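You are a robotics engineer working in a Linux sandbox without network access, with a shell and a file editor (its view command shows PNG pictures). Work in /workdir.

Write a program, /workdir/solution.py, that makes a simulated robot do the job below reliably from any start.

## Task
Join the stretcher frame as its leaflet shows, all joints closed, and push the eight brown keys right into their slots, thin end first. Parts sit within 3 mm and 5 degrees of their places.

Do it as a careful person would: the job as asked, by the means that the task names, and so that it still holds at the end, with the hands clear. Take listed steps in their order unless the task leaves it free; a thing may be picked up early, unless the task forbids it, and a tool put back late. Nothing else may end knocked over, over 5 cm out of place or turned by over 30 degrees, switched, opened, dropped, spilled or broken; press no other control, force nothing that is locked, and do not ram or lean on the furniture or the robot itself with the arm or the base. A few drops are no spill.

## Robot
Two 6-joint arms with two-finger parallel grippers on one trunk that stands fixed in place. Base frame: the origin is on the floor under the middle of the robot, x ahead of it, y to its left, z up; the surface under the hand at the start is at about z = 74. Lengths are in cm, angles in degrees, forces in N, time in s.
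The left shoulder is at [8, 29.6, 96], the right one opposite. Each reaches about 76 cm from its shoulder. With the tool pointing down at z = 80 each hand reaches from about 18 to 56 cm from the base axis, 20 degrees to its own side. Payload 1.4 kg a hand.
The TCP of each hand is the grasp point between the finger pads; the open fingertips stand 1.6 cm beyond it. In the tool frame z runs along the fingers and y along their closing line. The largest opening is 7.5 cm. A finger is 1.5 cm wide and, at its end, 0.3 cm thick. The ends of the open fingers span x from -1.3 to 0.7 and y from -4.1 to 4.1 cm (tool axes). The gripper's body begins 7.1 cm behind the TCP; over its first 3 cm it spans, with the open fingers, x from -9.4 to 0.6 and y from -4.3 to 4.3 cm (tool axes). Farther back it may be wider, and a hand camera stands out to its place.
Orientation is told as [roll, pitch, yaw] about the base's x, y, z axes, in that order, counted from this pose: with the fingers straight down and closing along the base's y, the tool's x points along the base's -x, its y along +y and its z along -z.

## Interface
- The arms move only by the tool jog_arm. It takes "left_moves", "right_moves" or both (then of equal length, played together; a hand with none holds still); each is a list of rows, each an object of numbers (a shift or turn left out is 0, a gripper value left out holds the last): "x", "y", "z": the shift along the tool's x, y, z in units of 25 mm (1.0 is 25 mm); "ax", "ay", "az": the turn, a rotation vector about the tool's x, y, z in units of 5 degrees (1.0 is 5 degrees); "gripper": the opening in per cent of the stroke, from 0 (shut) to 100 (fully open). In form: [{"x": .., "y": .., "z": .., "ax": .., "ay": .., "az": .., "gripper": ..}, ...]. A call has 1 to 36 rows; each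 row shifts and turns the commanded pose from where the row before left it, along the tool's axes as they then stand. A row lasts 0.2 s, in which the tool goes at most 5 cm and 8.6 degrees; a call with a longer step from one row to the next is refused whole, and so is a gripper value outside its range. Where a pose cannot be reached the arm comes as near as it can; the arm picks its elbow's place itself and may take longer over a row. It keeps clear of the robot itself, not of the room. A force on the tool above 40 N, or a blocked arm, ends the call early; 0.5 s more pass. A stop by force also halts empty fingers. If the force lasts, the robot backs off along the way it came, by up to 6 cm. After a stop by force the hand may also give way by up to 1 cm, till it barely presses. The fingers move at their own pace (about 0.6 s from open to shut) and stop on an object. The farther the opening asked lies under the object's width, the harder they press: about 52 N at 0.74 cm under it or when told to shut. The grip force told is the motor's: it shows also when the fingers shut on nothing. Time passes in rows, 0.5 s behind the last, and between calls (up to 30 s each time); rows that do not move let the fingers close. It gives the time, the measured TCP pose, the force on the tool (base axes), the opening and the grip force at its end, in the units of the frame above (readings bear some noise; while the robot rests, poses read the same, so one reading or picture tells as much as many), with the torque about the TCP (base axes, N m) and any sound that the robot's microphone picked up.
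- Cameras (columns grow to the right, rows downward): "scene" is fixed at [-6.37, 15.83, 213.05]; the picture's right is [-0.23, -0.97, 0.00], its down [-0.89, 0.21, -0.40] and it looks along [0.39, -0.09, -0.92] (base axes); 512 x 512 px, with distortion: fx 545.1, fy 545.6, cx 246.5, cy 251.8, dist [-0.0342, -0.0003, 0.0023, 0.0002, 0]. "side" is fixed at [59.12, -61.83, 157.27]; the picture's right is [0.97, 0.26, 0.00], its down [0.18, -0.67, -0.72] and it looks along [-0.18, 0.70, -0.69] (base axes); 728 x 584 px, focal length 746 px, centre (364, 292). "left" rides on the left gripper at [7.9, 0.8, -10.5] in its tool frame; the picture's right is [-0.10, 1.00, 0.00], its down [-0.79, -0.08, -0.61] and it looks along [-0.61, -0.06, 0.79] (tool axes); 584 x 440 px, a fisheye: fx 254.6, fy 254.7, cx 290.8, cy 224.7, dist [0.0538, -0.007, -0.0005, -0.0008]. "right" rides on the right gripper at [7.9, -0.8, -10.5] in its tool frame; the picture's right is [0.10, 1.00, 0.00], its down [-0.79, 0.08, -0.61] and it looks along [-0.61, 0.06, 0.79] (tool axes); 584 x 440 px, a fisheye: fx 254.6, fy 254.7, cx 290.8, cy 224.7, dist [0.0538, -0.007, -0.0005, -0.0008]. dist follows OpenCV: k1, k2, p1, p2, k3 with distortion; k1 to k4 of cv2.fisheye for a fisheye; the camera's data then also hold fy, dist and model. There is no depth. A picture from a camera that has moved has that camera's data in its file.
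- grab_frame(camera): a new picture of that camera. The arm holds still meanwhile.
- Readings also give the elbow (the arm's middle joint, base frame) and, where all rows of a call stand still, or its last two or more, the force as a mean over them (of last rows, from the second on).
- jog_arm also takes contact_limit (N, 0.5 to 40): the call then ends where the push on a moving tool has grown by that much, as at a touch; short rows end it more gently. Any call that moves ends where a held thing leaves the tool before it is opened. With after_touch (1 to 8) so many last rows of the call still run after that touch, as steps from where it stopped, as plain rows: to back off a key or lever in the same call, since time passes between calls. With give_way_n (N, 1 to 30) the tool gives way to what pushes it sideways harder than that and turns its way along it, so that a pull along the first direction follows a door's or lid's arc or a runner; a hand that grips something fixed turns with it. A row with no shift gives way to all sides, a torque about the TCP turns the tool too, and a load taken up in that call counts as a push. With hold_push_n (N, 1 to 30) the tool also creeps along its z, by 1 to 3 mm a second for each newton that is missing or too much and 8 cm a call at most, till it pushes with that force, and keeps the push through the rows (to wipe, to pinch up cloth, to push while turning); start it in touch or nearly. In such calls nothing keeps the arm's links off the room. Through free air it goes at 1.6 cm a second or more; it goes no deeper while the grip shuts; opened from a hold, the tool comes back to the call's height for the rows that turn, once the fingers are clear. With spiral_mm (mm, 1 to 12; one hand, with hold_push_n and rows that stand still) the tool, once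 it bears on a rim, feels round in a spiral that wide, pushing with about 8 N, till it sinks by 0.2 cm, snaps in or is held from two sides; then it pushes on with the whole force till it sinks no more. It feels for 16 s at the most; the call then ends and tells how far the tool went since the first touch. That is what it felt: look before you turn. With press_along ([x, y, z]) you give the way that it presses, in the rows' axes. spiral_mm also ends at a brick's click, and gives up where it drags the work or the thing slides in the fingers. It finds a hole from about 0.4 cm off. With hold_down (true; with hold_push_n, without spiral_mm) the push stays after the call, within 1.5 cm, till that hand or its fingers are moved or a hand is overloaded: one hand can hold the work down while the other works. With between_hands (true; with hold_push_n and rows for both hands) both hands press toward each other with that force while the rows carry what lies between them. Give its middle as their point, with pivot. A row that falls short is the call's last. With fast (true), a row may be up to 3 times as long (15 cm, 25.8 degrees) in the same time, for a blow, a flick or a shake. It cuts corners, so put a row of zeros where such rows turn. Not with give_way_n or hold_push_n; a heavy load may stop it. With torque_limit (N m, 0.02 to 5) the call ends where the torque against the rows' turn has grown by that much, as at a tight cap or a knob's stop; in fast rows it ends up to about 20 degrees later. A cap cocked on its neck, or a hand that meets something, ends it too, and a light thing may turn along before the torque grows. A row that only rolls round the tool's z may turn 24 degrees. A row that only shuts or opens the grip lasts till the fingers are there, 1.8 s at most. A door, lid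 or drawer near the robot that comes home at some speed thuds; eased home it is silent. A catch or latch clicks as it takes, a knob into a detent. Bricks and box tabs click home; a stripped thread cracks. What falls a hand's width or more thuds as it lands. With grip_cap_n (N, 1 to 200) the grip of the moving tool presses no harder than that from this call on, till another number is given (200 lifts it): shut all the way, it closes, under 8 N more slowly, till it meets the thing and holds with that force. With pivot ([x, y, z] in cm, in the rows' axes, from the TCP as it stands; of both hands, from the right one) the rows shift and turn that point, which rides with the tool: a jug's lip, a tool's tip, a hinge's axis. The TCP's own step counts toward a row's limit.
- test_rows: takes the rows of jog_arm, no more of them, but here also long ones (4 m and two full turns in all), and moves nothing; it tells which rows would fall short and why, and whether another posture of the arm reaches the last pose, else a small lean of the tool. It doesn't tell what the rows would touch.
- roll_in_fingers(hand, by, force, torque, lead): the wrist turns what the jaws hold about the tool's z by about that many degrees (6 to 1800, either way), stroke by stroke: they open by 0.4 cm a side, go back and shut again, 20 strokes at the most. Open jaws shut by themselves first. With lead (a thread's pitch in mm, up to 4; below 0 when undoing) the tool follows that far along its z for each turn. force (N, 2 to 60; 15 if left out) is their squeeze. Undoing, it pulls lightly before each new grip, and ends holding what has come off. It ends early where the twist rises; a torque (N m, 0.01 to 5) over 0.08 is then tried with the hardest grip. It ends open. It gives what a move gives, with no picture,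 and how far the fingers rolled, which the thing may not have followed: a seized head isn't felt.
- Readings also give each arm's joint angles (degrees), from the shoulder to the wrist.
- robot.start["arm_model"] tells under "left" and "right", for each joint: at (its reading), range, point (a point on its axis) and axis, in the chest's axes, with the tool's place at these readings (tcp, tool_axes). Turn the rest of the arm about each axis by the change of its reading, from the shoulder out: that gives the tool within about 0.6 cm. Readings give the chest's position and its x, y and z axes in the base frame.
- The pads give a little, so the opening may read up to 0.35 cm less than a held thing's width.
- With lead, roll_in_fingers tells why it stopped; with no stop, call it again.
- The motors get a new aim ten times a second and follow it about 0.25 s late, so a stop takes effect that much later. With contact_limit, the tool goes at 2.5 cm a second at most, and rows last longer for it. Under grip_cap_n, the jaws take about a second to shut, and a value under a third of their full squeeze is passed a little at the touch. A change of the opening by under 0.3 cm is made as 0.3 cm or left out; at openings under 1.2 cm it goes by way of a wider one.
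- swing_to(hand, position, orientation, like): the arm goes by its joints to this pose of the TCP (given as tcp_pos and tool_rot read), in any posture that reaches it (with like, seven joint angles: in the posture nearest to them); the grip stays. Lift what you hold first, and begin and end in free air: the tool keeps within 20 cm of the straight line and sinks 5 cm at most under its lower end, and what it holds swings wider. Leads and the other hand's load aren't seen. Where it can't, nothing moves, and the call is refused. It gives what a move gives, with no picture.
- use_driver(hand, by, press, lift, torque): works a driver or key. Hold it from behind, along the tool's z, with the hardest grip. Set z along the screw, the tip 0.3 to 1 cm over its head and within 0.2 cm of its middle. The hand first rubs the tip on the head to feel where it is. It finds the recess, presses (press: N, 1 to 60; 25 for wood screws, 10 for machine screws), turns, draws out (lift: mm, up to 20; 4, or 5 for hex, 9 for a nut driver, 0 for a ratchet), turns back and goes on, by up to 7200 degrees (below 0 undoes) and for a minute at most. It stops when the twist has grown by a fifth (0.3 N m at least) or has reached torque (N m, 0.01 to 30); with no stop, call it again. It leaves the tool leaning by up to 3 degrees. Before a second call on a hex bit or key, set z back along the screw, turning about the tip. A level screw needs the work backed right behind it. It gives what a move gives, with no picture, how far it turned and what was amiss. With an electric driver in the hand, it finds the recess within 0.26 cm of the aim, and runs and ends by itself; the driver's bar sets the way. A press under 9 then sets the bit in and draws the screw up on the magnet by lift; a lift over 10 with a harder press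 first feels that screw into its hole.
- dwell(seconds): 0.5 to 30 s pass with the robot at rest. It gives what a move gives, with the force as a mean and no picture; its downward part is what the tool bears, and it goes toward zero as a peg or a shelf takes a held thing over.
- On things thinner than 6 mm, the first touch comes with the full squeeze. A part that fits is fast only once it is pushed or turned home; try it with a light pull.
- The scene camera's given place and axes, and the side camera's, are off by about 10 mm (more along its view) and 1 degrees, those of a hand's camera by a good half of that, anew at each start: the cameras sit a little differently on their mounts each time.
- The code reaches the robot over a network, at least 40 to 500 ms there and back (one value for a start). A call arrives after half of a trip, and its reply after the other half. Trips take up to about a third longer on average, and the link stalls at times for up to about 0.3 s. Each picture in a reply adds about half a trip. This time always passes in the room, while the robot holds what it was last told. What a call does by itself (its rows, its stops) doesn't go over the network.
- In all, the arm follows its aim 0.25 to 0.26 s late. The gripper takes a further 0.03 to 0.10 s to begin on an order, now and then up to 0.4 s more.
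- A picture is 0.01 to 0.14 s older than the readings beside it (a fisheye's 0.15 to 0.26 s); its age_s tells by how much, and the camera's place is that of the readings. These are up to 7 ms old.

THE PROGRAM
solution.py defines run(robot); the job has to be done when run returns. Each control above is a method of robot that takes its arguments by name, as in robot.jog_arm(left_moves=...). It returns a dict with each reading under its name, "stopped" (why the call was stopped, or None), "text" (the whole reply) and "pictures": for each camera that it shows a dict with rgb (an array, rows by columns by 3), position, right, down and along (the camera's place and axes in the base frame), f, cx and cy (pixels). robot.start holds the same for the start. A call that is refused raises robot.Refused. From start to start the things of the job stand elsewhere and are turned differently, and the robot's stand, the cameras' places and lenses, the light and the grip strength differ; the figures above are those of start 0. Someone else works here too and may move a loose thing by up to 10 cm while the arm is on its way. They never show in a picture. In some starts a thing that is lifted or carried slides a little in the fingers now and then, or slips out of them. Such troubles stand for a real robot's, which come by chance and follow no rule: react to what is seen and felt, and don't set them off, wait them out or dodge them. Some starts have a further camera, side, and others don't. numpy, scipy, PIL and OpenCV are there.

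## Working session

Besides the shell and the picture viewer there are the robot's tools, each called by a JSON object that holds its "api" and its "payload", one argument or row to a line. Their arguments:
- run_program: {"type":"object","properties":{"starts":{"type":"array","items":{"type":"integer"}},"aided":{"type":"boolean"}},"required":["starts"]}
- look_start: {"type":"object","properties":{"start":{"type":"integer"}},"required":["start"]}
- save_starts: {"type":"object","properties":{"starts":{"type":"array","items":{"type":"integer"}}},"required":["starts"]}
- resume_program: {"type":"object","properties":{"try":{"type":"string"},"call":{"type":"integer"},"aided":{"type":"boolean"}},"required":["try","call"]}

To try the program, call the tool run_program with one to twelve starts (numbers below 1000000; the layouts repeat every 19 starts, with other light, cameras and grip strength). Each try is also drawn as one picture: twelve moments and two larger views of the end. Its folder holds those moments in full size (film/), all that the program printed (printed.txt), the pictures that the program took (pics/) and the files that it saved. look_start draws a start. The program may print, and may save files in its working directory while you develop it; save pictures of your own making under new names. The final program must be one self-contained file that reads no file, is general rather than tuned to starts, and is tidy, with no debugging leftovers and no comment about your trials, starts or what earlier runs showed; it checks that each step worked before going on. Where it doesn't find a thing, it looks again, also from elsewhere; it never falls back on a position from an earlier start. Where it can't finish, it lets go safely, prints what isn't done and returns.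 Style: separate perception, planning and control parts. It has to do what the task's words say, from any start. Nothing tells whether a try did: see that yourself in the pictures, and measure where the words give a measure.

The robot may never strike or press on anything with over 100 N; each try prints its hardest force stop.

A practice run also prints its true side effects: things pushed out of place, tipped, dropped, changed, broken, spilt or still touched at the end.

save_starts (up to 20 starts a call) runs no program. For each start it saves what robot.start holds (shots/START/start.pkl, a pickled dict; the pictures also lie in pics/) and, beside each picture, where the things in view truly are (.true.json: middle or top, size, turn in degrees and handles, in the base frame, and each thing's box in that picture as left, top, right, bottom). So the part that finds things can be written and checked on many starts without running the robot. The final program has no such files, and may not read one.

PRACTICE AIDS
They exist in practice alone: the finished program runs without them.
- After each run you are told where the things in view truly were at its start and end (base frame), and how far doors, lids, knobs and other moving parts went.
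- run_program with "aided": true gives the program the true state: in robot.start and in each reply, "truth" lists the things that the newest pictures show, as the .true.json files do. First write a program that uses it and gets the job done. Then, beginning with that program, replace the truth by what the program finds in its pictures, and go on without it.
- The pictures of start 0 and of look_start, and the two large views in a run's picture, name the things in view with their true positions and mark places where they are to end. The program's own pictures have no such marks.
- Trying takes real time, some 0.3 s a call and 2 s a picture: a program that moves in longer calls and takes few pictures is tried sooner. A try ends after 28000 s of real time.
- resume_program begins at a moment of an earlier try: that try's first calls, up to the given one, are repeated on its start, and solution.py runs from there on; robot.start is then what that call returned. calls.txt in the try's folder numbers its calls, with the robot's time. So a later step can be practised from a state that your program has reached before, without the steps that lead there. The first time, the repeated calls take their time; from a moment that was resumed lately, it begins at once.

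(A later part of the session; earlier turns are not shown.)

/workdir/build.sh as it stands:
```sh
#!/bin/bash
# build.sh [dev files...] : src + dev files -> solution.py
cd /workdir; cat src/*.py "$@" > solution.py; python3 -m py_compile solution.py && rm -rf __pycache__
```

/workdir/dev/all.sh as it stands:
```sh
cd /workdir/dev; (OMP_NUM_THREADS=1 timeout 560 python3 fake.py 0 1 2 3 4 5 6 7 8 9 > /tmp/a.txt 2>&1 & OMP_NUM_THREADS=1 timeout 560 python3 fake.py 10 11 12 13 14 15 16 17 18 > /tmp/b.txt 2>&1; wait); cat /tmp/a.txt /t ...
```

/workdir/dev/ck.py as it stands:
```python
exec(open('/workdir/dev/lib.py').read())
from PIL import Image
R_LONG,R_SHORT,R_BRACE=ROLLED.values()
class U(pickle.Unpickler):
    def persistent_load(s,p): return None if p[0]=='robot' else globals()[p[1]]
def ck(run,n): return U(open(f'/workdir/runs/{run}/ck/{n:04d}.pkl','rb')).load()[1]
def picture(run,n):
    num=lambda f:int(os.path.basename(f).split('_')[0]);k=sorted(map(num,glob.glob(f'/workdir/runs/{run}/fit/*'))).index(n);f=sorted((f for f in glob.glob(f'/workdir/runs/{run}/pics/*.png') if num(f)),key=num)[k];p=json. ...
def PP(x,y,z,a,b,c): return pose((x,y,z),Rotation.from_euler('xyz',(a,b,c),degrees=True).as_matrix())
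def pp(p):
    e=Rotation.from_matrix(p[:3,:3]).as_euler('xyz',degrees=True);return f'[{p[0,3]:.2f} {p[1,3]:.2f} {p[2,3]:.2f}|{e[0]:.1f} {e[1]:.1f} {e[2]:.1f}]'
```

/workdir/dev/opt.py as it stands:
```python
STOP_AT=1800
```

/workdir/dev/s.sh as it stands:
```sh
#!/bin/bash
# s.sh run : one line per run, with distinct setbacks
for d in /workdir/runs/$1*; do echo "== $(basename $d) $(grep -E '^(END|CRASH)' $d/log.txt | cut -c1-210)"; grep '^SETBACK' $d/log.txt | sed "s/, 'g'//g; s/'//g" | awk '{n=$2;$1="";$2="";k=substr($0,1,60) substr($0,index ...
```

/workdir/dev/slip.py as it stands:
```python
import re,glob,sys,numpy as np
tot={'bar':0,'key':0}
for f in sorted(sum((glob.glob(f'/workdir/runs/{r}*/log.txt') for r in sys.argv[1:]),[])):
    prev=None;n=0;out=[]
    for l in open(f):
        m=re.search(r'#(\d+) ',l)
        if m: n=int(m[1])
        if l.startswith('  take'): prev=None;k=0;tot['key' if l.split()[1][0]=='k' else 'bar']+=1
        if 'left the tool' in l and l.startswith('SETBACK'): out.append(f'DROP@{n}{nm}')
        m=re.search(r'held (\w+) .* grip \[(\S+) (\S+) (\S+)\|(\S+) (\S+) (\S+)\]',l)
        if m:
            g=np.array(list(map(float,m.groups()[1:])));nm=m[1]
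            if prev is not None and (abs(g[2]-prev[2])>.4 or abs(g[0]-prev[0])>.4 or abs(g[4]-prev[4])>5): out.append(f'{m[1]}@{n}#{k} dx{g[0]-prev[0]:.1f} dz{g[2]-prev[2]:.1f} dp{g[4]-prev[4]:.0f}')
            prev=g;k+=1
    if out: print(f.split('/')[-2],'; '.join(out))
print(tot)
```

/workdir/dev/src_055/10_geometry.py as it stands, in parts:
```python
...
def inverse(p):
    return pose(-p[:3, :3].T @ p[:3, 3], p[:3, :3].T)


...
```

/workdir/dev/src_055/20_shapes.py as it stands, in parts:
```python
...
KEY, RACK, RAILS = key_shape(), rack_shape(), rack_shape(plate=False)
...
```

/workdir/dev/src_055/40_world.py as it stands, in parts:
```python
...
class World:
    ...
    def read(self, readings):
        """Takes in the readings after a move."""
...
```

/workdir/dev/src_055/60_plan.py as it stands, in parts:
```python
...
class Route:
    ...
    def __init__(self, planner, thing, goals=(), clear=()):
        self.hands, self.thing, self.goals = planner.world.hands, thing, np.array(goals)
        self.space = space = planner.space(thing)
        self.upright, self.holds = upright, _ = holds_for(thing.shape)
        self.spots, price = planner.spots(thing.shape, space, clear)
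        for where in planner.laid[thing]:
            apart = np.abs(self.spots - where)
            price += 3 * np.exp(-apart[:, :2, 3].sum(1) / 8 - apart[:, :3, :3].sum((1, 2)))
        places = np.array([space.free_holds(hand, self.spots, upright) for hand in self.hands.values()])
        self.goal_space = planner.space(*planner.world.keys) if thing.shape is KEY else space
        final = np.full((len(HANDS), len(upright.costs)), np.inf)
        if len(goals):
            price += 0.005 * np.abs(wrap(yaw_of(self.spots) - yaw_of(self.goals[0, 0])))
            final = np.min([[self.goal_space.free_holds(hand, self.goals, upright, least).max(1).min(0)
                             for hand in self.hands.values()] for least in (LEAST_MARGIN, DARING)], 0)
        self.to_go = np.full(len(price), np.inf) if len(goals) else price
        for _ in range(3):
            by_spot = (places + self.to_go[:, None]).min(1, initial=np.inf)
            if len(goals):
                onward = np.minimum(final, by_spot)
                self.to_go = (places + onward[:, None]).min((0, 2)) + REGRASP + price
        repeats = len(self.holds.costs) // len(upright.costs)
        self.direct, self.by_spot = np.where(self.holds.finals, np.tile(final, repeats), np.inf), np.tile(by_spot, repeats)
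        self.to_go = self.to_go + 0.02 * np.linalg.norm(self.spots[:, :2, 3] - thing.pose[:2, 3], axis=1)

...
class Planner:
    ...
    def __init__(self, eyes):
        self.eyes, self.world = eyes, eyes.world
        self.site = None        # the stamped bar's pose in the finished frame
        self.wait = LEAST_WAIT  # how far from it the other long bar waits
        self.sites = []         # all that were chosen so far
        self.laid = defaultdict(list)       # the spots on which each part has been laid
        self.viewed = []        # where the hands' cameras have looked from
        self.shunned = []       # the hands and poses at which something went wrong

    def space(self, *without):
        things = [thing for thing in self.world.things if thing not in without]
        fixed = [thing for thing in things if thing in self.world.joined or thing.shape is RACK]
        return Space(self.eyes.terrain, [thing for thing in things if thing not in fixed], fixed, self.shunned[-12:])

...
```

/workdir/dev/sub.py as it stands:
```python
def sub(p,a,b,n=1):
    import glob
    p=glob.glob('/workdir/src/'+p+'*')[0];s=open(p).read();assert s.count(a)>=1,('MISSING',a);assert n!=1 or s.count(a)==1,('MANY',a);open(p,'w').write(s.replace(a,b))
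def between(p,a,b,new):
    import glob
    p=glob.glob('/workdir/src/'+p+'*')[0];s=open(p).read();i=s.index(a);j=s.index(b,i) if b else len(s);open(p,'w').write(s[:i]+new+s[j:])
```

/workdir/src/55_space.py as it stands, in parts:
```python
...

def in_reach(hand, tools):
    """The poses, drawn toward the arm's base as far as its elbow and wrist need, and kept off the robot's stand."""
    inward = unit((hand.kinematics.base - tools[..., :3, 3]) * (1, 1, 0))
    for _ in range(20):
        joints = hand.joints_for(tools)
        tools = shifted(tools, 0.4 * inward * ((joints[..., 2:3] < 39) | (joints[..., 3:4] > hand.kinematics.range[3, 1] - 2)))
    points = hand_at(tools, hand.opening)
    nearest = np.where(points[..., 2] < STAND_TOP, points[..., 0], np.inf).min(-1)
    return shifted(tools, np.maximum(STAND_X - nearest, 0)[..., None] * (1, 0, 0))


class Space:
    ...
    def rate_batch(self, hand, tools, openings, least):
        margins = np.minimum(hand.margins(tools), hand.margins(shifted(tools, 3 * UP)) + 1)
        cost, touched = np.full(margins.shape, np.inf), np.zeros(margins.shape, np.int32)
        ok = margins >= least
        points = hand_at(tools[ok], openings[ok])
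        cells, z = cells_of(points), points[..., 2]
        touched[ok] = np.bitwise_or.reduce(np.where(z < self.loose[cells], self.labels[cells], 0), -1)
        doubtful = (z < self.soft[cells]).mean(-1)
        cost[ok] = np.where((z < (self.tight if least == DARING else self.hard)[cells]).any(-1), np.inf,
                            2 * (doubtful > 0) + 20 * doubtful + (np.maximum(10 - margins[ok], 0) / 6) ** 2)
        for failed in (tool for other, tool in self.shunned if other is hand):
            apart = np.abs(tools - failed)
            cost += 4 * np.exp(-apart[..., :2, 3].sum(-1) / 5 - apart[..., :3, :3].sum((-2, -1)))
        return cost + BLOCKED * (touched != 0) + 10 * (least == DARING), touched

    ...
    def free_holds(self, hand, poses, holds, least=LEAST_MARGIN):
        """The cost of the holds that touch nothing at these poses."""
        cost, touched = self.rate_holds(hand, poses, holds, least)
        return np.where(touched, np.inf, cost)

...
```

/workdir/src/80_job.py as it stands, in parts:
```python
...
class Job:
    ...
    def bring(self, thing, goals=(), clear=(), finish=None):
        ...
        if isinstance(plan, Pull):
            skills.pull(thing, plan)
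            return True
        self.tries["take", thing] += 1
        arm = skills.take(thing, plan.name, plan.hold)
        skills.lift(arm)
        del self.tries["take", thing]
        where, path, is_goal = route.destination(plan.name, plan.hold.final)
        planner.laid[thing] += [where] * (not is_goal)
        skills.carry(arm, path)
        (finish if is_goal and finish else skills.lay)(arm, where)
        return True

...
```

View /workdir/pics/m.png

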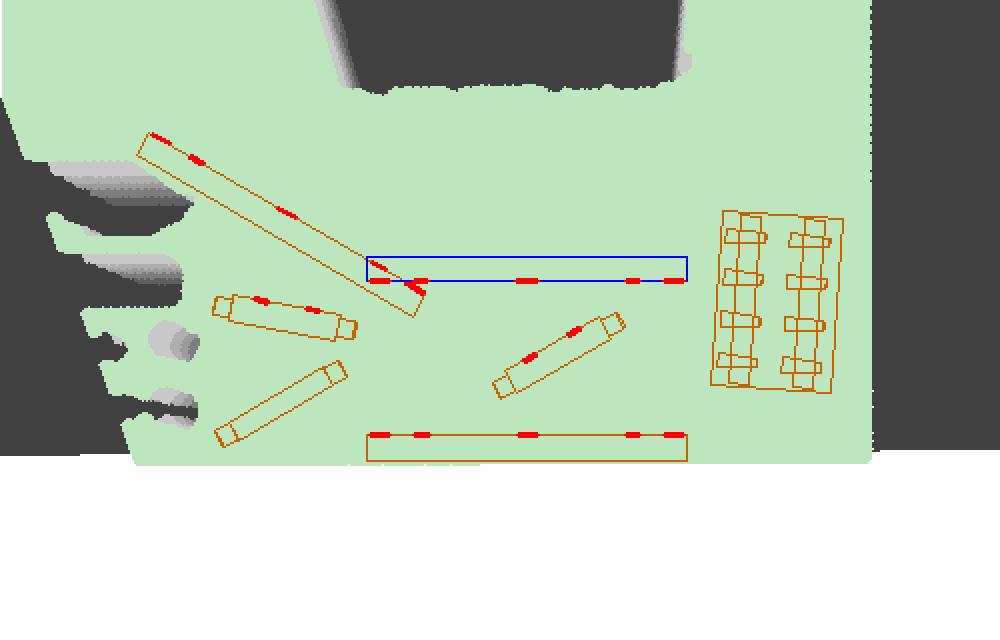

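```bash
cd /workdir; cat > /tmp/e.py <<'EOF'
exec(open('/workdir/dev/sub.py').read())
sub('60','''        for where in planner.laid[thing]:
            apart = np.abs(self.spots - where)
            price += 3 * np.exp(-apart[:, :2, 3].sum(1) / 8 - apart[:, :3, :3].sum((1, 2)))
        places = np.array([space.free_holds(hand, self.spots, upright) for hand in self.hands.values()])
''','''        price += sum(3 * likeness(self.spots, where, 8) for where, _ in planner.laid[thing])
        worn = sum(3 * likeness(upright.tools, inverse(grip), 8) for _, grip in planner.laid[thing][3:])
        places = np.array([space.free_holds(hand, self.spots, upright) + worn for hand in self.hands.values()])
''')
sub('60','''# the spots on which each part has been laid''','''# the spots on which each part has been laid, and from which grips''')
sub('80','''planner.laid[thing] += [where] * (not is_goal)''','''planner.laid[thing] += [(where, thing.grip)] * (not is_goal)''')
sub('55','''            apart = np.abs(tools - failed)
            cost += 4 * np.exp(-apart[..., :2, 3].sum(-1) / 5 - apart[..., :3, :3].sum((-2, -1)))
''','''            cost += 4 * likeness(tools, failed, 5)
''')
sub('55','''def in_reach(''','''def likeness(poses, other, distance):
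    """1 where a pose is the other one, and less the farther it is turned or, by this scale, shifted from it."""
    apart = np.abs(poses - other)
    return np.exp(-apart[..., :2, 3].sum(-1) / distance - apart[..., :3, :3].sum((-2, -1)))


def in_reach(''')
EOF
python3 /tmp/e.py; cd dev; timeout 300 python3 -u fake2.py 211 2>&1 | head -70 | cut -c1-200 | paste - - 
```

```text
MEDDLE b3(63.3,33.2,99)>(57.4,30.7,102)	   l:L1(35.3,0.3,-90) at0 p0 sk0
   >(33.8,4.0,-90)	   l:b3(57.4,30.7,102) at0 p0 sk-8
   >(39.5,34.7,-60)	   r:S2(67.5,-14.4,-90) at4 p-35 sk21
   >(53.5,10.1,-90)	   l:S2(53.6,10.1,-89) at-0 p0 sk8
   >(53.5,25.5,-120)	   l:S2(53.5,25.3,-120) at5 p-24 sk0
   >(61.9,34.7,-120)	   l:S2(61.9,34.7,-120) at5 p-24 sk0
   >(56.2,25.5,-120)	   l:S2(56.2,25.4,-120) at4 p-35 sk0
   >(56.2,4.0,90)	   r:s4(45.4,0.1,-60) at0 p0 sk0
   >(45.0,-14.3,0)	   slide
   r:s4(44.9,-14.3,-0) at0 p0 sk0	   l:s5(50.1,34.3,-100) at1 p0 sk0
   >(45.6,22.4,-180)	   slide
   l:s5(45.6,22.6,-180) at-0 p0 sk0	   l:b3(39.4,34.7,-60) at0 p12 sk0
   >(46.1,3.6,-0)	   slide
   l:b3(46.1,3.6,-2) at-1 p12 sk0	   slide
   l:L1(33.9,3.9,-90) at3 p0 sk0	Stopped: ok
211 036_start51 ok takes 14 pulls 0 sites 1 18s  	
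```

```bash
cd /workdir; sed -i "s/say(f'STEP {SPY.n} t={SPY.last\[\"clock\"\]}',status())/say(f'STEP {SPY.n} t={SPY.last[\"clock\"]} M{__import__(\"resource\").getrusage(0).ru_maxrss>>10}',status())/" dev/harness.py; grep -n "STEP" dev/harness.py | cut -c1-200
cat > /tmp/off.sh <<'EOF'
cd /workdir
for r in 1 2 3 4 5; do echo "== ROLL $r"; ROLL=$r bash dev/all.sh | cut -c1-200; done
for r in 1 2 3 4 5 6; do echo "== DROP $r"; DROP=$r bash dev/all.sh; done
for r in 1 4; do echo "== KEY DROP $r"; KIND=key DROP=$r bash dev/all.sh; done
EOF
(cd dev; ROLL=3 timeout 200 python3 fake.py 0 1 2>&1 | cut -c1-300; DROP=3 timeout 200 python3 fake.py 0 1 2>&1 | cut -c1-300); ./build.sh dev/harness.py dev/opt.py; rm -rf dev/src_056; cp -r src dev/src_056
```

```text
91:    say(f'STEP {SPY.n} t={SPY.last["clock"]} M{__import__("resource").getrusage(0).ru_maxrss>>10}',status());os.makedirs('ck',exist_ok=True)
Stopped: ['l:s3(47.8,47.5,-122) at-0 p0 sk0', 'TIP (47.5,47.5,120)']
Not done: the frame is not joined, and the keys are not in.
0 site (50.2,26.0,90) calls 13 looks 5 rows 126 6s takes 1 pulls 0 tips 1
Stopped: ['l:b4(50.7,43.1,178) at-0 p0 sk0', '>(47.8,3.3,-120)', 'l:s3(49.6,55.5,-4) at2 p12 sk0', 'TIP (50.6,52.4,-0)']
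Not done: the frame is not joined, and the keys are not in.
1 site (56.2,34.0,90) calls 22 looks 9 rows 184 11s takes 2 pulls 0 tips 1
  DROPPED b4 (37.0,4.3,180)
0 site (50.2,26.0,90) calls 473 looks 232 rows 4085 34s takes 30 pulls 0 tips 1
  DROPPED b4 (46.4,21.7,179)
1 site (56.2,34.0,90) calls 480 looks 232 rows 4186 32s takes 30 pulls 1 tips 1
```

```bash
cd /workdir; nohup bash /tmp/off.sh > /tmp/off.out 2>&1 &
echo started
```

```text
started
```

{"api": "run_program", "payload": {
  "starts": [96,98,99,101,102,103,104,105,106,107,109,110]
}}

```text
start 96: the program ran to its end; ended at 1828 s after 1042 calls; force stops 0; side effects: none; picture: runs/056_start96/film.png
truly, at the start (base frame, cm): stamped stretcher bar middle [67.3, 9.3, 75.7], turned 89.0 degrees; long stretcher bar middle [45.0, 16.0, 75.7], turned 68.0 degrees; short stretcher bar middle [73.8, 50.9, 75.7], turned -7.0 degrees; short stretcher bar middle [49.1, 55.6, 75.7], turned 87.0 degrees; cross brace middle [50.2, 43.2, 75.7], turned 89.0 degrees; canvas key middle [39.6, -10.9, 75.9], turned 180.0 degrees; canvas key middle [39.6, -18.9, 75.9], turned 180.0 degrees; canvas key middle [44.8, -10.9, 75.9], turned 180.0 degrees; canvas key middle [44.8, -18.9, 75.9], turned 180.0 degrees; canvas key middle [50.0, -10.9, 75.9], turned 180.0 degrees; canvas key middle [50.0, -18.9, 75.9], turned 180.0 degrees; canvas key middle [55.2, -10.9, 75.9], turned 180.0 degrees; canvas key middle [55.2, -18.9, 75.9], turned 180.0 degrees; paint box middle [53.8, -42.0, 75.3], turned -90.0 degrees; yellow small tube middle [54.4, -48.5, 75.4], turned 90.0 degrees; green small tube middle [54.4, -35.4, 75.4], turned -90.0 degrees
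truly, at the end (base frame, cm): stamped stretcher bar middle [56.2, 25.4, 75.7], turned -90.0 degrees; long stretcher bar middle [39.4, 25.4, 75.7], turned 90.0 degrees; short stretcher bar middle [47.8, 43.8, 75.7], turned -90.0 degrees; short stretcher bar middle [47.9, 7.0, 75.7], turned 90.0 degrees; cross brace middle [47.8, 25.4, 75.7], turned 90.0 degrees; canvas key middle [41.2, 38.6, 75.7], turned 90.0 degrees; canvas key middle [44.6, 42.1, 75.7], turned 2.0 degrees; canvas key middle [41.1, 12.2, 75.7], turned 89.0 degrees; canvas key middle [44.6, 8.7, 75.7], turned 180.0 degrees; canvas key middle [54.5, 38.6, 75.7], turned -90.0 degrees; canvas key middle [51.0, 8.7, 75.7], turned -179.0 degrees; canvas key middle [54.5, 12.2, 75.7], turned -90.0 degrees; canvas key middle [51.0, 42.1, 75.7], turned 0.0 degrees; dipper cup middle [39.0, 61.5, 75.7], turned 90.0 degrees; dipper cup middle [47.0, 61.5, 75.7], turned 90.0 degrees; head rail middle [39.0, 73.5, 74.6], turned -90.0 degrees

start 98: the program ran to its end; ended at 1580 s after 876 calls; force stops 0; side effects: none; picture: runs/056_start98/film.png
truly, at the start (base frame, cm): stamped stretcher bar middle [54.6, 14.2, 75.7], turned -89.0 degrees; long stretcher bar middle [25.6, 5.6, 75.7], turned 88.0 degrees; short stretcher bar middle [39.2, 13.3, 75.7], turned 83.0 degrees; short stretcher bar middle [34.6, 39.1, 75.7], turned -111.0 degrees; cross brace middle [55.2, 39.6, 75.7], turned -93.0 degrees; canvas key middle [36.1, -10.6, 75.9], turned 177.0 degrees; canvas key middle [35.7, -18.6, 75.9], turned 177.0 degrees; canvas key middle [41.3, -10.9, 75.9], turned 177.0 degrees; canvas key middle [40.9, -18.9, 75.9], turned 177.0 degrees; canvas key middle [46.5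, -11.2, 75.9], turned 177.0 degrees; canvas key middle [46.1, -19.2, 75.9], turned 177.0 degrees; canvas key middle [51.7, -11.5, 75.9], turned 177.0 degrees; canvas key middle [51.3, -19.5, 75.9], turned 177.0 degrees; paint box middle [43.8, -47.0, 75.3], turned -90.0 degrees; green small tube middle [44.4, -40.4, 75.4], turned -90.0 degrees; yellow small tube middle [44.4, -53.6, 75.4], turned 90.0 degrees
truly, at the end (base frame, cm): stamped stretcher bar middle [46.4, 16.8, 75.7], turned -88.0 degrees; long stretcher bar middle [29.6, 16.3, 75.7], turned 92.0 degrees; short stretcher bar middle [38.6, -1.8, 75.7], turned 92.0 degrees; short stretcher bar middle [37.4, 35.0, 75.7], turned -88.0 degrees; cross brace middle [38.0, 16.6, 75.7], turned -88.0 degrees; canvas key middle [31.7, 3.2, 75.7], turned 92.0 degrees; canvas key middle [35.4, -0.2, 75.7], turned -179.0 degrees; canvas key middle [44.3, 29.9, 75.7], turned -88.0 degrees; canvas key middle [41.7, 0.0, 75.7], turned -177.0 degrees; canvas key middle [45.1, 3.6, 75.7], turned -87.0 degrees; canvas key middle [34.3, 33.2, 75.7], turned 3.0 degrees; canvas key middle [30.8, 29.5, 75.7], turned 92.0 degrees; canvas key middle [40.7, 33.4, 75.7], turned 2.0 degrees; dipper cup middle [29.0, 56.5, 75.7], turned 90.0 degrees; dipper cup middle [37.0, 56.5, 75.7], turned 90.0 degrees; head rail middle [29.0, 68.5, 74.6], turned -90.0 degrees

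start 99: the program ran to its end; ended at 1937 s after 1184 calls; force stops 0; side effects: none; picture: runs/056_start99/film.png
truly, at the start (base frame, cm): stamped stretcher bar middle [62.2, 9.4, 75.7], turned -90.0 degrees; long stretcher bar middle [30.7, 12.2, 75.7], turned 89.0 degrees; short stretcher bar middle [38.9, 43.3, 75.7], turned -110.0 degrees; short stretcher bar middle [59.9, 43.5, 75.7], turned 18.0 degrees; cross brace middle [45.5, 16.6, 75.7], turned -25.0 degrees; canvas key middle [38.3, -7.8, 75.9], turned -175.0 degrees; canvas key middle [39.0, -15.8, 75.9], turned -175.0 degrees; canvas key middle [43.5, -7.4, 75.9], turned -175.0 degrees; canvas key middle [44.1, -15.4, 75.9], turned -175.0 degrees; canvas key middle [48.7, -7.0, 75.9], turned -175.0 degrees; canvas key middle [49.3, -15.0, 75.9], turned -175.0 degrees; canvas key middle [53.9, -6.6, 75.9], turned -175.0 degrees; canvas key middle [54.5, -14.6, 75.9], turned -175.0 degrees; key rest middle [46.4, -11.6, 74.8], turned -85.0 degrees; green small tube middle [49.4, -35.4, 75.4], turned -90.0 degrees; black small tube middle [54.6, -35.4, 75.4], turned -90.0 degrees
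truly, at the end (base frame, cm): stamped stretcher bar middle [50.5, 23.1, 75.7], turned -88.0 degrees; long stretcher bar middle [33.7, 22.5, 75.7], turned 92.0 degrees; short stretcher bar middle [41.5, 41.2, 75.7], turned -88.0 degrees; short stretcher bar middle [42.7, 4.4, 75.7], turned 92.0 degrees; cross brace middle [42.1, 22.8, 75.7], turned 92.0 degrees; canvas key middle [35.8, 9.3, 75.7], turned 92.0 degrees; canvas key middle [38.4, 39.3, 75.7], turned 3.0 degrees; canvas key middle [49.2, 9.9, 75.7], turned -88.0 degrees; canvas key middle [39.5, 5.9, 75.7], turned -178.0 degrees; canvas key middle [48.3, 36.2, 75.7], turned -87.0 degrees; canvas key middle [45.8, 6.2, 75.7], turned -177.0 degrees; canvas key middle [35.0, 35.7, 75.7], turned 91.0 degrees; canvas key middle [44.8, 39.6, 75.7], turned 2.0 degrees; dipper cup middle [34.0, 61.5, 75.7], turned 90.0 degrees; dipper cup middle [42.0, 61.5, 75.7], turned 90.0 degrees; head rail middle [34.0, 73.5, 74.6], turned -90.0 degrees

start 101: the program ran to its end; ended at 1622 s after 1016 calls; force stops 0; side effects: none; picture: runs/056_start101/film.png
truly, at the start (base frame, cm): stamped stretcher bar middle [66.9, 24.5, 75.7], turned 98.0 degrees; long stretcher bar middle [33.9, 18.3, 75.7], turned 89.0 degrees; short stretcher bar middle [53.2, 30.2, 75.7], turned -28.0 degrees; short stretcher bar middle [37.5, 44.5, 75.7], turned 76.0 degrees; cross brace middle [45.4, 11.0, 75.7], turned -52.0 degrees; canvas key middle [35.9, -13.0, 75.9], turned -159.0 degrees; canvas key middle [38.7, -20.5, 75.9], turned -159.0 degrees; canvas key middle [40.8, -11.2, 75.9], turned -159.0 degrees; canvas key middle [43.6, -18.7, 75.9], turned -159.0 degrees; canvas key middle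 [45.6, -9.3, 75.9], turned -159.0 degrees; canvas key middle [48.4, -16.8, 75.9], turned -159.0 degrees; canvas key middle [50.5, -7.5, 75.9], turned -159.0 degrees; canvas key middle [53.3, -15.0, 75.9], turned -159.0 degrees; green small tube middle [49.4, -40.4, 75.4], turned -90.0 degrees; paint box middle [48.8, -47.0, 75.3], turned -90.0 degrees; yellow small tube middle [49.4, -53.6, 75.4], turned 90.0 degrees
truly, at the end (base frame, cm): stamped stretcher bar middle [51.1, 27.0, 75.7], turned -88.0 degrees; long stretcher bar middle [34.3, 26.3, 75.7], turned 92.0 degrees; short stretcher bar middle [43.2, 8.2, 75.7], turned 92.0 degrees; short stretcher bar middle [42.1, 45.0, 75.7], turned -88.0 degrees; cross brace middle [42.7, 26.6, 75.7], turned -88.0 degrees; canvas key middle [35.6, 39.6, 75.7], turned 92.0 degrees; canvas key middle [45.3, 43.5, 75.7], turned 2.0 degrees; canvas key middle [36.4, 13.2, 75.7], turned 91.0 degrees; canvas key middle [39.0, 43.2, 75.7], turned 3.0 degrees; canvas key middle [49.8, 13.7, 75.7], turned -89.0 degrees; canvas key middle [40.0, 9.8, 75.7], turned -177.0 degrees; canvas key middle [49.0, 40.1, 75.7], turned -90.0 degrees; canvas key middle [46.4, 10.0, 75.7], turned -178.0 degrees; dipper cup middle [34.0, 56.5, 75.7], turned 90.0 degrees; head rail middle [34.0, 68.5, 74.6], turned -90.0 degrees; dipper cup middle [42.0, 56.5, 75.7], turned 90.0 degrees

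start 102: the program ran to its end; ended at 1587 s after 957 calls; force stops 0; side effects: none; picture: runs/056_start102/film.png
truly, at the start (base frame, cm): stamped stretcher bar middle [64.6, -0.4, 75.7], turned 100.0 degrees; long stretcher bar middle [31.4, 14.6, 75.7], turned 93.0 degrees; short stretcher bar middle [39.6, 47.5, 75.7], turned 125.0 degrees; short stretcher bar middle [52.6, 12.4, 75.7], turned -25.0 degrees; cross brace middle [59.8, 40.8, 75.7], turned -109.0 degrees; canvas key middle [38.2, -10.6, 75.9], turned 180.0 degrees; canvas key middle [38.2, -18.6, 75.9], turned 180.0 degrees; canvas key middle [43.4, -10.6, 75.9], turned 180.0 degrees; canvas key middle [43.4, -18.6, 75.9], turned 180.0 degrees; canvas key middle [48.6, -10.7, 75.9], turned 180.0 degrees; canvas key middle [48.6, -18.7, 75.9], turned 180.0 degrees; canvas key middle [53.8, -10.7, 75.9], turned 180.0 degrees; canvas key middle [53.8, -18.7, 75.9], turned 180.0 degrees; dipper cup middle [34.0, 61.5, 75.7], turned 90.0 degrees; key rest middle [46.0, -15.1, 74.8], turned -90.0 degrees; dipper cup middle [42.0, 61.5, 75.7], turned 90.0 degrees
truly, at the end (base frame, cm): stamped stretcher bar middle [51.4, 29.3, 75.7], turned -87.0 degrees; long stretcher bar middle [34.5, 28.6, 75.7], turned 93.0 degrees; short stretcher bar middle [42.1, 47.3, 75.7], turned -87.0 degrees; short stretcher bar middle [43.7, 10.5, 75.7], turned 93.0 degrees; cross brace middle [42.9, 28.9, 75.7], turned -87.0 degrees; canvas key middle [36.8, 15.5, 75.7], turned 92.0 degrees; canvas key middle [40.5, 12.1, 75.7], turned -178.0 degrees; canvas key middle [50.3, 16.0, 75.7], turned -88.0 degrees; canvas key middle [39.0, 45.4, 75.7], turned 4.0 degrees; canvas key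 middle [49.1, 42.4, 75.7], turned -87.0 degrees; canvas key middle [46.8, 12.4, 75.7], turned -177.0 degrees; canvas key middle [35.7, 41.8, 75.7], turned 92.0 degrees; canvas key middle [45.3, 45.7, 75.7], turned 0.0 degrees; dipper cup middle [34.0, 61.5, 75.7], turned 90.0 degrees; dipper cup middle [42.0, 61.5, 75.7], turned 90.0 degrees; head rail middle [34.0, 73.5, 74.6], turned -90.0 degrees

start 103: the program ran to its end; ended at 1582 s after 893 calls; force stops 0; side effects: none; picture: runs/056_start103/film.png
truly, at the start (base frame, cm): stamped stretcher bar middle [67.5, -0.3, 75.7], turned -73.0 degrees; long stretcher bar middle [35.0, 3.0, 75.7], turned 91.0 degrees; short stretcher bar middle [48.1, 29.3, 75.7], turned 157.0 degrees; short stretcher bar middle [49.3, 8.8, 75.7], turned 31.0 degrees; cross brace middle [65.0, 30.5, 75.7], turned 22.0 degrees; canvas key middle [43.7, -25.1, 75.9], turned 180.0 degrees; canvas key middle [43.7, -33.1, 75.9], turned -180.0 degrees; canvas key middle [48.9, -25.1, 75.9], turned 180.0 degrees; canvas key middle [48.9, -33.1, 75.9], turned -180.0 degrees; canvas key middle [54.1, -25.1, 75.9], turned 180.0 degrees; canvas key middle [54.1, -33.1, 75.9], turned -180.0 degrees; canvas key middle [59.3, -25.1, 75.9], turned 180.0 degrees; canvas key middle [59.3, -33.1, 75.9], turned -180.0 degrees; dipper cup middle [39.0, 46.5, 75.7], turned 90.0 degrees; key rest middle [51.5, -29.5, 74.8], turned -90.0 degrees; dipper cup middle [47.0, 46.5, 75.7], turned 90.0 degrees
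truly, at the end (base frame, cm): stamped stretcher bar middle [56.0, 2.9, 75.7], turned -88.0 degrees; long stretcher bar middle [39.2, 2.2, 75.7], turned 92.0 degrees; short stretcher bar middle [46.8, 21.0, 75.7], turned -88.0 degrees; short stretcher bar middle [48.4, -15.8, 75.7], turned 92.0 degrees; cross brace middle [47.6, 2.6, 75.7], turned 92.0 degrees; canvas key middle [41.5, -10.9, 75.7], turned 93.0 degrees; canvas key middle [45.1, -14.3, 75.7], turned -178.0 degrees; canvas key middle [54.8, -10.3, 75.7], turned -87.0 degrees; canvas key middle [43.7, 19.0, 75.7], turned 4.0 degrees; canvas key middle [53.7, 16.0, 75.7], turned -88.0 degrees; canvas key middle [51.4, -14.0, 75.7], turned -178.0 degrees; canvas key middle [40.4, 15.4, 75.7], turned 93.0 degrees; canvas key middle [50.1, 19.4, 75.7], turned 2.0 degrees; dipper cup middle [39.0, 46.5, 75.7], turned 90.0 degrees; head rail middle [39.0, 58.5, 74.6], turned -90.0 degrees; star knob middle [46.5, 55.0, 74.7], turned 90.0 degrees

start 104: the program ran to its end; ended at 1883 s after 931 calls; force stops 0; side effects: none; picture: runs/056_start104/film.png
truly, at the start (base frame, cm): stamped stretcher bar middle [64.3, 7.3, 75.7], turned 91.0 degrees; long stretcher bar middle [31.5, 17.7, 75.7], turned 93.0 degrees; short stretcher bar middle [47.3, 15.2, 75.7], turned 73.0 degrees; short stretcher bar middle [43.2, 47.9, 75.7], turned 102.0 degrees; cross brace middle [57.3, 39.2, 75.7], turned 76.0 degrees; canvas key middle [33.5, -15.3, 75.9], turned -174.0 degrees; canvas key middle [34.4, -23.3, 75.9], turned -174.0 degrees; canvas key middle [38.7, -14.8, 75.9], turned -174.0 degrees; canvas key middle [39.5, -22.8, 75.9], turned -174.0 degrees; canvas key middle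 [43.9, -14.3, 75.9], turned -174.0 degrees; canvas key middle [44.7, -22.2, 75.9], turned -174.0 degrees; canvas key middle [49.1, -13.7, 75.9], turned -174.0 degrees; canvas key middle [49.9, -21.7, 75.9], turned -174.0 degrees; key rest middle [41.7, -19.0, 74.8], turned -84.0 degrees; green small tube middle [49.4, -40.4, 75.4], turned -90.0 degrees; black small tube middle [54.6, -40.4, 75.4], turned -90.0 degrees
truly, at the end (base frame, cm): stamped stretcher bar middle [51.1, 24.6, 75.7], turned -89.0 degrees; long stretcher bar middle [34.2, 24.3, 75.7], turned 91.0 degrees; short stretcher bar middle [42.9, 6.0, 75.7], turned 91.0 degrees; short stretcher bar middle [42.4, 42.8, 75.7], turned -89.0 degrees; cross brace middle [42.7, 24.4, 75.7], turned 91.0 degrees; canvas key middle [35.8, 37.5, 75.7], turned 90.0 degrees; canvas key middle [45.7, 41.2, 75.7], turned 1.0 degrees; canvas key middle [36.1, 11.2, 75.7], turned 91.0 degrees; canvas key middle [39.3, 41.1, 75.7], turned 2.0 degrees; canvas key middle [49.6, 11.4, 75.7], turned -90.0 degrees; canvas key middle [39.6, 7.7, 75.7], turned -180.0 degrees; canvas key middle [49.2, 37.7, 75.7], turned -90.0 degrees; canvas key middle [46.0, 7.8, 75.7], turned -179.0 degrees; dipper cup middle [34.0, 56.5, 75.7], turned 90.0 degrees; head rail middle [34.0, 68.5, 74.6], turned -90.0 degrees; dipper cup middle [42.0, 56.5, 75.7], turned 90.0 degrees

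start 105: the program ran to its end; ended at 1718 s after 1038 calls; force stops 0; side effects: none; picture: runs/056_start105/film.png
truly, at the start (base frame, cm): stamped stretcher bar middle [65.2, -2.2, 75.7], turned -80.0 degrees; long stretcher bar middle [42.9, 13.4, 75.7], turned 79.0 degrees; short stretcher bar middle [43.2, 38.5, 75.7], turned -89.0 degrees; short stretcher bar middle [40.1, 45.8, 75.7], turned 94.0 degrees; cross brace middle [72.9, 43.8, 75.7], turned 77.0 degrees; canvas key middle [34.8, -12.1, 75.9], turned 179.0 degrees; canvas key middle [34.7, -20.1, 75.9], turned 179.0 degrees; canvas key middle [40.0, -12.2, 75.9], turned 179.0 degrees; canvas key middle [39.9, -20.2, 75.9], turned 179.0 degrees; canvas key middle [45.2, -12.2, 75.9], turned 179.0 degrees; canvas key middle [45.1, -20.2, 75.9], turned 179.0 degrees; canvas key middle [50.4, -12.3, 75.9], turned 179.0 degrees; canvas key middle [50.3, -20.3, 75.9], turned 179.0 degrees; key rest middle [42.6, -16.6, 74.8], turned -91.0 degrees; green small tube middle [49.4, -40.4, 75.4], turned -90.0 degrees; black small tube middle [54.6, -40.4, 75.4], turned -90.0 degrees
truly, at the end (base frame, cm): stamped stretcher bar middle [50.9, 23.4, 75.7], turned -91.0 degrees; long stretcher bar middle [34.0, 23.9, 75.7], turned 88.0 degrees; short stretcher bar middle [41.9, 5.3, 75.7], turned 88.0 degrees; short stretcher bar middle [42.9, 42.1, 75.7], turned -92.0 degrees; cross brace middle [42.4, 23.7, 75.7], turned 88.0 degrees; canvas key middle [36.1, 37.1, 75.7], turned 88.0 degrees; canvas key middle [39.6, 40.5, 75.7], turned 0.0 degrees; canvas key middle [35.4, 10.7, 75.7], turned 89.0 degrees; canvas key middle [38.8, 7.1, 75.7], turned 177.0 degrees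; canvas key middle [49.5, 36.7, 75.7], turned -91.0 degrees; canvas key middle [45.2, 6.9, 75.7], turned -180.0 degrees; canvas key middle [48.8, 10.2, 75.7], turned -92.0 degrees; canvas key middle [46.0, 40.3, 75.7], turned -2.0 degrees; dipper cup middle [34.0, 56.5, 75.7], turned 90.0 degrees; head rail middle [34.0, 68.5, 74.6], turned -90.0 degrees; dipper cup middle [42.0, 56.5, 75.7], turned 90.0 degrees

start 106: the program ran to its end; ended at 1739 s after 1134 calls; force stops 0; side effects: none; picture: runs/056_start106/film.png
truly, at the start (base frame, cm): stamped stretcher bar middle [64.0, 10.1, 75.7], turned -79.0 degrees; long stretcher bar middle [34.3, -6.2, 75.7], turned 92.0 degrees; short stretcher bar middle [37.1, 39.2, 75.7], turned 165.0 degrees; short stretcher bar middle [49.3, 15.5, 75.7], turned 134.0 degrees; cross brace middle [58.5, 41.9, 75.7], turned 19.0 degrees; canvas key middle [43.7, -15.1, 75.9], turned 180.0 degrees; canvas key middle [43.7, -23.1, 75.9], turned -180.0 degrees; canvas key middle [48.9, -15.1, 75.9], turned 180.0 degrees; canvas key middle [48.9, -23.1, 75.9], turned -180.0 degrees; canvas key middle [54.1, -15.1, 75.9], turned 180.0 degrees; canvas key middle [54.1, -23.1, 75.9], turned -180.0 degrees; canvas key middle [59.3, -15.1, 75.9], turned 180.0 degrees; canvas key middle [59.3, -23.1, 75.9], turned -180.0 degrees; key rest middle [51.5, -19.5, 74.8], turned -90.0 degrees; green small tube middle [54.4, -40.4, 75.4], turned -90.0 degrees; black small tube middle [59.6, -40.4, 75.4], turned -90.0 degrees
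truly, at the end (base frame, cm): stamped stretcher bar middle [55.7, 21.1, 75.7], turned -89.0 degrees; long stretcher bar middle [38.8, 21.0, 75.7], turned 91.0 degrees; short stretcher bar middle [47.1, 39.5, 75.7], turned -90.0 degrees; short stretcher bar middle [47.4, 2.7, 75.7], turned 90.0 degrees; cross brace middle [47.3, 21.1, 75.7], turned 90.0 degrees; canvas key middle [40.7, 7.9, 75.7], turned 90.0 degrees; canvas key middle [44.2, 4.4, 75.7], turned 180.0 degrees; canvas key middle [54.1, 7.9, 75.7], turned -90.0 degrees; canvas key middle [43.9, 37.7, 75.7], turned 2.0 degrees; canvas key middle [53.8, 34.3, 75.7], turned -88.0 degrees; canvas key middle [50.6, 4.5, 75.7], turned -179.0 degrees; canvas key middle [40.4, 34.2, 75.7], turned 90.0 degrees; canvas key middle [50.3, 37.8, 75.7], turned 1.0 degrees; dipper cup middle [39.0, 56.5, 75.7], turned 90.0 degrees; head rail middle [39.0, 68.5, 74.6], turned -90.0 degrees; dipper cup middle [47.0, 56.5, 75.7], turned 90.0 degrees

start 107: the program ran to its end; ended at 1957 s after 1062 calls; force stops 0; side effects: none; picture: runs/056_start107/film.png
truly, at the start (base frame, cm): stamped stretcher bar middle [55.9, 17.9, 75.7], turned -94.0 degrees; long stretcher bar middle [27.6, 24.7, 75.7], turned 90.0 degrees; short stretcher bar middle [40.8, 21.0, 75.7], turned -65.0 degrees; short stretcher bar middle [49.5, 51.7, 75.7], turned 121.0 degrees; cross brace middle [40.7, 37.6, 75.7], turned 101.0 degrees; canvas key middle [40.6, -10.8, 75.9], turned 180.0 degrees; canvas key middle [40.6, -18.8, 75.9], turned 180.0 degrees; canvas key middle [45.8, -10.8, 75.9], turned 180.0 degrees; canvas key middle [45.8, -18.8, 75.9], turned 180.0 degrees; canvas key middle [51.0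, -10.9, 75.9], turned 180.0 degrees; canvas key middle [51.0, -18.9, 75.9], turned 180.0 degrees; canvas key middle [56.2, -10.9, 75.9], turned 180.0 degrees; canvas key middle [56.2, -18.9, 75.9], turned 180.0 degrees; yellow small tube middle [44.4, -48.6, 75.4], turned 90.0 degrees; paint box middle [43.8, -42.0, 75.3], turned -90.0 degrees; green small tube middle [44.4, -35.4, 75.4], turned -90.0 degrees
truly, at the end (base frame, cm): stamped stretcher bar middle [45.6, 15.2, 75.7], turned -95.0 degrees; long stretcher bar middle [28.8, 16.8, 75.7], turned 85.0 degrees; short stretcher bar middle [38.9, 34.3, 75.7], turned -96.0 degrees; short stretcher bar middle [35.5, -2.3, 75.7], turned 84.0 degrees; cross brace middle [37.2, 16.0, 75.7], turned 84.0 degrees; canvas key middle [45.1, 28.5, 75.7], turned -95.0 degrees; canvas key middle [38.8, -0.9, 75.7], turned 175.0 degrees; canvas key middle [42.7, 2.2, 75.7], turned -95.0 degrees; canvas key middle [41.9, 32.3, 75.7], turned -6.0 degrees; canvas key middle [29.4, 3.5, 75.7], turned 85.0 degrees; canvas key middle [32.5, -0.3, 75.7], turned 173.0 degrees; canvas key middle [31.7, 29.8, 75.7], turned 84.0 degrees; canvas key middle [35.6, 33.0, 75.7], turned -5.0 degrees; dipper cup middle [29.0, 61.5, 75.7], turned 90.0 degrees; dipper cup middle [37.0, 61.5, 75.7], turned 90.0 degrees; head rail middle [29.0, 73.5, 74.6], turned -90.0 degrees

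start 109: the program ran to its end; ended at 1638 s after 955 calls; force stops 0; side effects: none; picture: runs/056_start109/film.png
truly, at the start (base frame, cm): stamped stretcher bar middle [62.6, 10.1, 75.7], turned -92.0 degrees; long stretcher bar middle [31.0, 9.9, 75.7], turned 92.0 degrees; short stretcher bar middle [47.4, -0.1, 75.7], turned 63.0 degrees; short stretcher bar middle [45.4, 30.0, 75.7], turned 121.0 degrees; cross brace middle [48.4, 19.1, 75.7], turned -100.0 degrees; canvas key middle [39.8, -18.7, 75.9], turned -174.0 degrees; canvas key middle [40.7, -26.7, 75.9], turned -174.0 degrees; canvas key middle [45.0, -18.2, 75.9], turned -174.0 degrees; canvas key middle [45.9, -26.1, 75.9], turned -174.0 degrees; canvas key middle [50.2, -17.6, 75.9], turned -174.0 degrees; canvas key middle [51.1, -25.5, 75.9], turned -174.0 degrees; canvas key middle [55.3, -17.0, 75.9], turned -174.0 degrees; canvas key middle [56.2, -24.9, 75.9], turned -174.0 degrees; green small tube middle [49.4, -45.4, 75.4], turned -90.0 degrees; paint box middle [48.8, -52.0, 75.3], turned -90.0 degrees; yellow small tube middle [49.4, -58.6, 75.4], turned 90.0 degrees
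truly, at the end (base frame, cm): stamped stretcher bar middle [50.8, 22.4, 75.7], turned -89.0 degrees; long stretcher bar middle [33.9, 22.1, 75.7], turned 91.0 degrees; short stretcher bar middle [42.0, 40.7, 75.7], turned -89.0 degrees; short stretcher bar middle [42.8, 3.9, 75.7], turned 91.0 degrees; cross brace middle [42.4, 22.3, 75.7], turned -89.0 degrees; canvas key middle [35.9, 9.0, 75.7], turned 91.0 degrees; canvas key middle [38.9, 38.8, 75.7], turned 2.0 degrees; canvas key middle [35.4, 35.3, 75.7], turned 91.0 degrees; canvas key middle [39.5, 5.5, 75.7], turned -180.0 degrees; canvas key middle [49.4, 9.2, 75.7], turned -89.0 degrees; canvas key middle [45.9, 5.6, 75.7], turned -179.0 degrees; canvas key middle [48.8, 35.6, 75.7], turned -89.0 degrees; canvas key middle [45.2, 39.0, 75.7], turned 1.0 degrees; dipper cup middle [34.0, 51.5, 75.7], turned 90.0 degrees; head rail middle [34.0, 63.5, 74.6], turned -90.0 degrees; dipper cup middle [42.0, 51.5, 75.7], turned 90.0 degrees

start 110: the program ran to its end; ended at 1714 s after 1072 calls; force stops 0; side effects: none; picture: runs/056_start110/film.png
truly, at the start (base frame, cm): stamped stretcher bar middle [64.7, 14.9, 75.7], turned -91.0 degrees; long stretcher bar middle [59.1, 28.1, 75.7], turned 92.0 degrees; short stretcher bar middle [38.5, 28.9, 75.7], turned -15.0 degrees; short stretcher bar middle [48.5, 27.9, 75.7], turned 166.0 degrees; cross brace middle [72.9, 24.8, 75.7], turned -177.0 degrees; canvas key middle [38.5, -9.6, 75.9], turned -177.0 degrees; canvas key middle [39.0, -17.5, 75.9], turned -177.0 degrees; canvas key middle [43.7, -9.3, 75.9], turned -177.0 degrees; canvas key middle [44.1, -17.3, 75.9], turned -177.0 degrees; canvas key middle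 [48.9, -9.0, 75.9], turned -177.0 degrees; canvas key middle [49.3, -17.0, 75.9], turned -177.0 degrees; canvas key middle [54.1, -8.8, 75.9], turned -177.0 degrees; canvas key middle [54.5, -16.8, 75.9], turned -177.0 degrees; key rest middle [46.6, -13.6, 74.8], turned -87.0 degrees; paint box middle [53.8, -42.0, 75.3], turned -90.0 degrees; yellow small tube middle [54.4, -48.5, 75.4], turned 90.0 degrees
truly, at the end (base frame, cm): stamped stretcher bar middle [56.1, 31.1, 75.7], turned -88.0 degrees; long stretcher bar middle [39.2, 30.6, 75.7], turned 92.0 degrees; short stretcher bar middle [48.2, 12.5, 75.7], turned 92.0 degrees; short stretcher bar middle [47.2, 49.3, 75.7], turned -88.0 degrees; cross brace middle [47.7, 30.9, 75.7], turned -88.0 degrees; canvas key middle [40.6, 43.9, 75.7], turned 91.0 degrees; canvas key middle [50.4, 47.7, 75.7], turned 2.0 degrees; canvas key middle [41.3, 17.5, 75.7], turned 91.0 degrees; canvas key middle [44.0, 47.4, 75.7], turned 4.0 degrees; canvas key middle [54.7, 17.9, 75.7], turned -89.0 degrees; canvas key middle [44.9, 14.1, 75.7], turned -180.0 degrees; canvas key middle [54.0, 44.3, 75.7], turned -88.0 degrees; canvas key middle [51.4, 14.3, 75.7], turned -179.0 degrees; dipper cup middle [39.0, 61.5, 75.7], turned 90.0 degrees; dipper cup middle [47.0, 61.5, 75.7], turned 90.0 degrees; head rail middle [39.0, 73.5, 74.6], turned -90.0 degrees
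```

```bash
cd /workdir; dev/s.sh 056 | cut -c1-220 | head -70; for d in runs/056_*; do echo -n "$d "; grep '^STEP' $d/log.txt | tail -1 | cut -d' ' -f4 | tr '\n' ' '; grep '^END' $d/log.txt | grep -o '[0-9]*s cpu.*'; done; python3 dev/slip.py 056 | head -30 | cut -c1-200
```

```text
== 056_start101 END 1015 s4[-0.08 -0.    0.46] s5[-0.07  0.07  0.56] b3[-0.09  0.07  0.43] L2[-0.14  0.07  0.  ] keys 2.40 2.47 2.38 2.45 2.42 2.40 2.40 2.41 2691s cpu 127
== 056_start102 END 956 s3[0.   0.12 0.16] s4[-0.01  0.1   0.12] b5[-0.05  0.1   0.15] L1[ 0.    0.12 -0.01] keys 2.43 2.43 2.51 2.38 2.42 2.41 2.31 2.36 2753s cpu 118
== 056_start103 END 892 s4[0.01 0.03 0.09] s5[-0.04  0.02  0.08] b3[-0.    0.04  0.04] L2[-0.04  0.07  0.03] keys 2.46 2.39 2.38 2.39 2.37 2.40 2.28 2.39 2714s cpu 114
   1x @ 42:  the part has moved [<genexpr>, join, lay_stamped, bring, b[<genexpr>, join, lay_stamped, bring, bring, take, hover]
== 056_start104 END 930 s3[-0.05  0.06  0.32] s5[-0.03  0.08  0.3 ] b4[-0.1   0.07  0.19] L1[-0.06  0.12  0.15] keys 2.44 2.49 2.39 2.41 2.40 2.42 2.40 2.42 2882s cpu 119
== 056_start105 END 1037 s3[ 0.06  0.09 -0.26] s5[ 0.03  0.08 -0.3 ] b4[ 0.11  0.12 -0.27] L2[ 0.05  0.15 -0.01] keys 2.50 2.37 2.41 2.43 2.38 2.38 2.45 2.47 2812s cpu 125
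   1x @ 235:  left hand out of reach, approached as far as the arm can [[<genexpr>, join, stage, bring, lay, set_down, withdraw, move, play, send]
   1x @ 596:  the part has moved [<genexpr>, key_up, bring, take, hover][<genexpr>, key_up, bring, take, hover]
== 056_start106 END 1133 s3[ 0.03 -0.   -0.07] s4[ 0.01  0.07 -0.21] b5[ 0.02  0.1  -0.15] L1[ 0.05  0.13 -0.04] keys 2.31 2.45 2.40 2.37 2.37 2.41 2.37 2.40 3032s cpu 135
   1x @ 601:  a key does not go in [<genexpr>, key_up, bring, <lambda>, [<genexpr>, key_up, bring, <lambda>, enter]
== 056_start107 END 1061 s3[ 0.03  0.01 -0.16] s5[ 0.05 -0.   -0.14] b4[ 0.  -0.  -0.2] L2[ 0.06  0.1  -0.05] keys 2.45 2.49 2.26 2.43 2.41 2.39 2.40 2.41 3169s cpu 138
   1x @ 203:  stopped in row 6 (left hand): the held thing left the tool[<genexpr>, join, stage, bring, carry, move, play, send]
   1x @ 764:  the part is not between the fingers [<genexpr>, key_up, br[<genexpr>, key_up, bring, take, check_grip]
== 056_start109 END 954 s3[-0.01  0.   -0.04] s4[-0.03  0.02 -0.03] b5[-0.01 -0.   -0.09] L2[0.02 0.12 0.03] keys 2.40 2.45 2.49 2.41 2.40 2.43 2.30 2.39 2698s cpu 124
   1x @ 45:  stopped in row 9 (left hand): the held thing left the tool[<genexpr>, join, lay_stamped, bring, bring, carry, move, play, send]
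   1x @ 127:  the part has moved [<genexpr>, join, stage, bring, take, h[<genexpr>, join, stage, bring, take, hover]
== 056_start110 END 1071 s4[-0.04 -0.    0.07] s5[-0.02  0.05  0.13] b3[-0.08  0.01  0.13] L1[-0.05  0.12  0.03] keys 2.50 2.38 2.40 2.39 2.41 2.38 2.28 2.40 2808s cpu 126
== 056_start96 END 1041 s3[-0.05  0.04  0.23] s4[-0.07  0.02  0.1 ] b5[-0.08  0.04  0.2 ] L1[-0.06  0.11  0.03] keys 2.50 2.48 2.42 2.38 2.44 2.46 2.44 2.49 2881s cpu 136
   1x @ 135:  stopped in row 11 (left hand): the held thing left the too[<genexpr>, join, lay_stamped, bring, carry, move, play, send]
== 056_start98 END 875 s4[0.03 0.03 0.06] s5[ 0.02  0.   -0.06] b3[ 0.01  0.   -0.02] L1[-0.    0.07  0.06] keys 2.45 2.47 2.39 2.47 2.38 2.42 2.44 2.46 2560s cpu 120
== 056_start99 END 1183 s3[-0.12  0.04  0.34] s4[0.01 0.05 0.28] b5[-0.05  0.06  0.46] L2[-0.1   0.09  0.08] keys 2.40 2.37 2.47 2.29 2.37 2.41 2.30 2.36 3059s cpu 140
   1x @ 47:  the part has moved [<genexpr>, join, lay_stamped, bring, b[<genexpr>, join, lay_stamped, bring, bring, take, hover]
   1x @ 797:  the key has shifted in the fingers [<genexpr>, key_up, bri[<genexpr>, key_up, bring, <lambda>, enter, seek]
runs/056_start101 M376 2691s cpu 127
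runs/056_start102 M399 2753s cpu 118
runs/056_start103 M402 2714s cpu 114
runs/056_start104 M374 2882s cpu 119
runs/056_start105 M376 2812s cpu 125
runs/056_start106 M404 3032s cpu 135
runs/056_start107 M399 3169s cpu 138
runs/056_start109 M385 2698s cpu 124
runs/056_start110 M397 2808s cpu 126
runs/056_start96 M401 2881s cpu 136
runs/056_start98 M402 2560s cpu 120
runs/056_start99 M386 3059s cpu 140
056_start103 L2@299#3 dx0.0 dz0.6 dp0
056_start104 S2@88#1 dx-0.3 dz0.5 dp-2
056_start107 DROP@203b4
056_start109 L2@29#1 dx0.1 dz1.3 dp-1; DROP@45s4
056_start96 DROP@135S2
056_start99 L2@287#3 dx0.0 dz0.6 dp1; k11@778#3 dx0.2 dz0.1 dp-8
{'bar': 180, 'key': 188}
```

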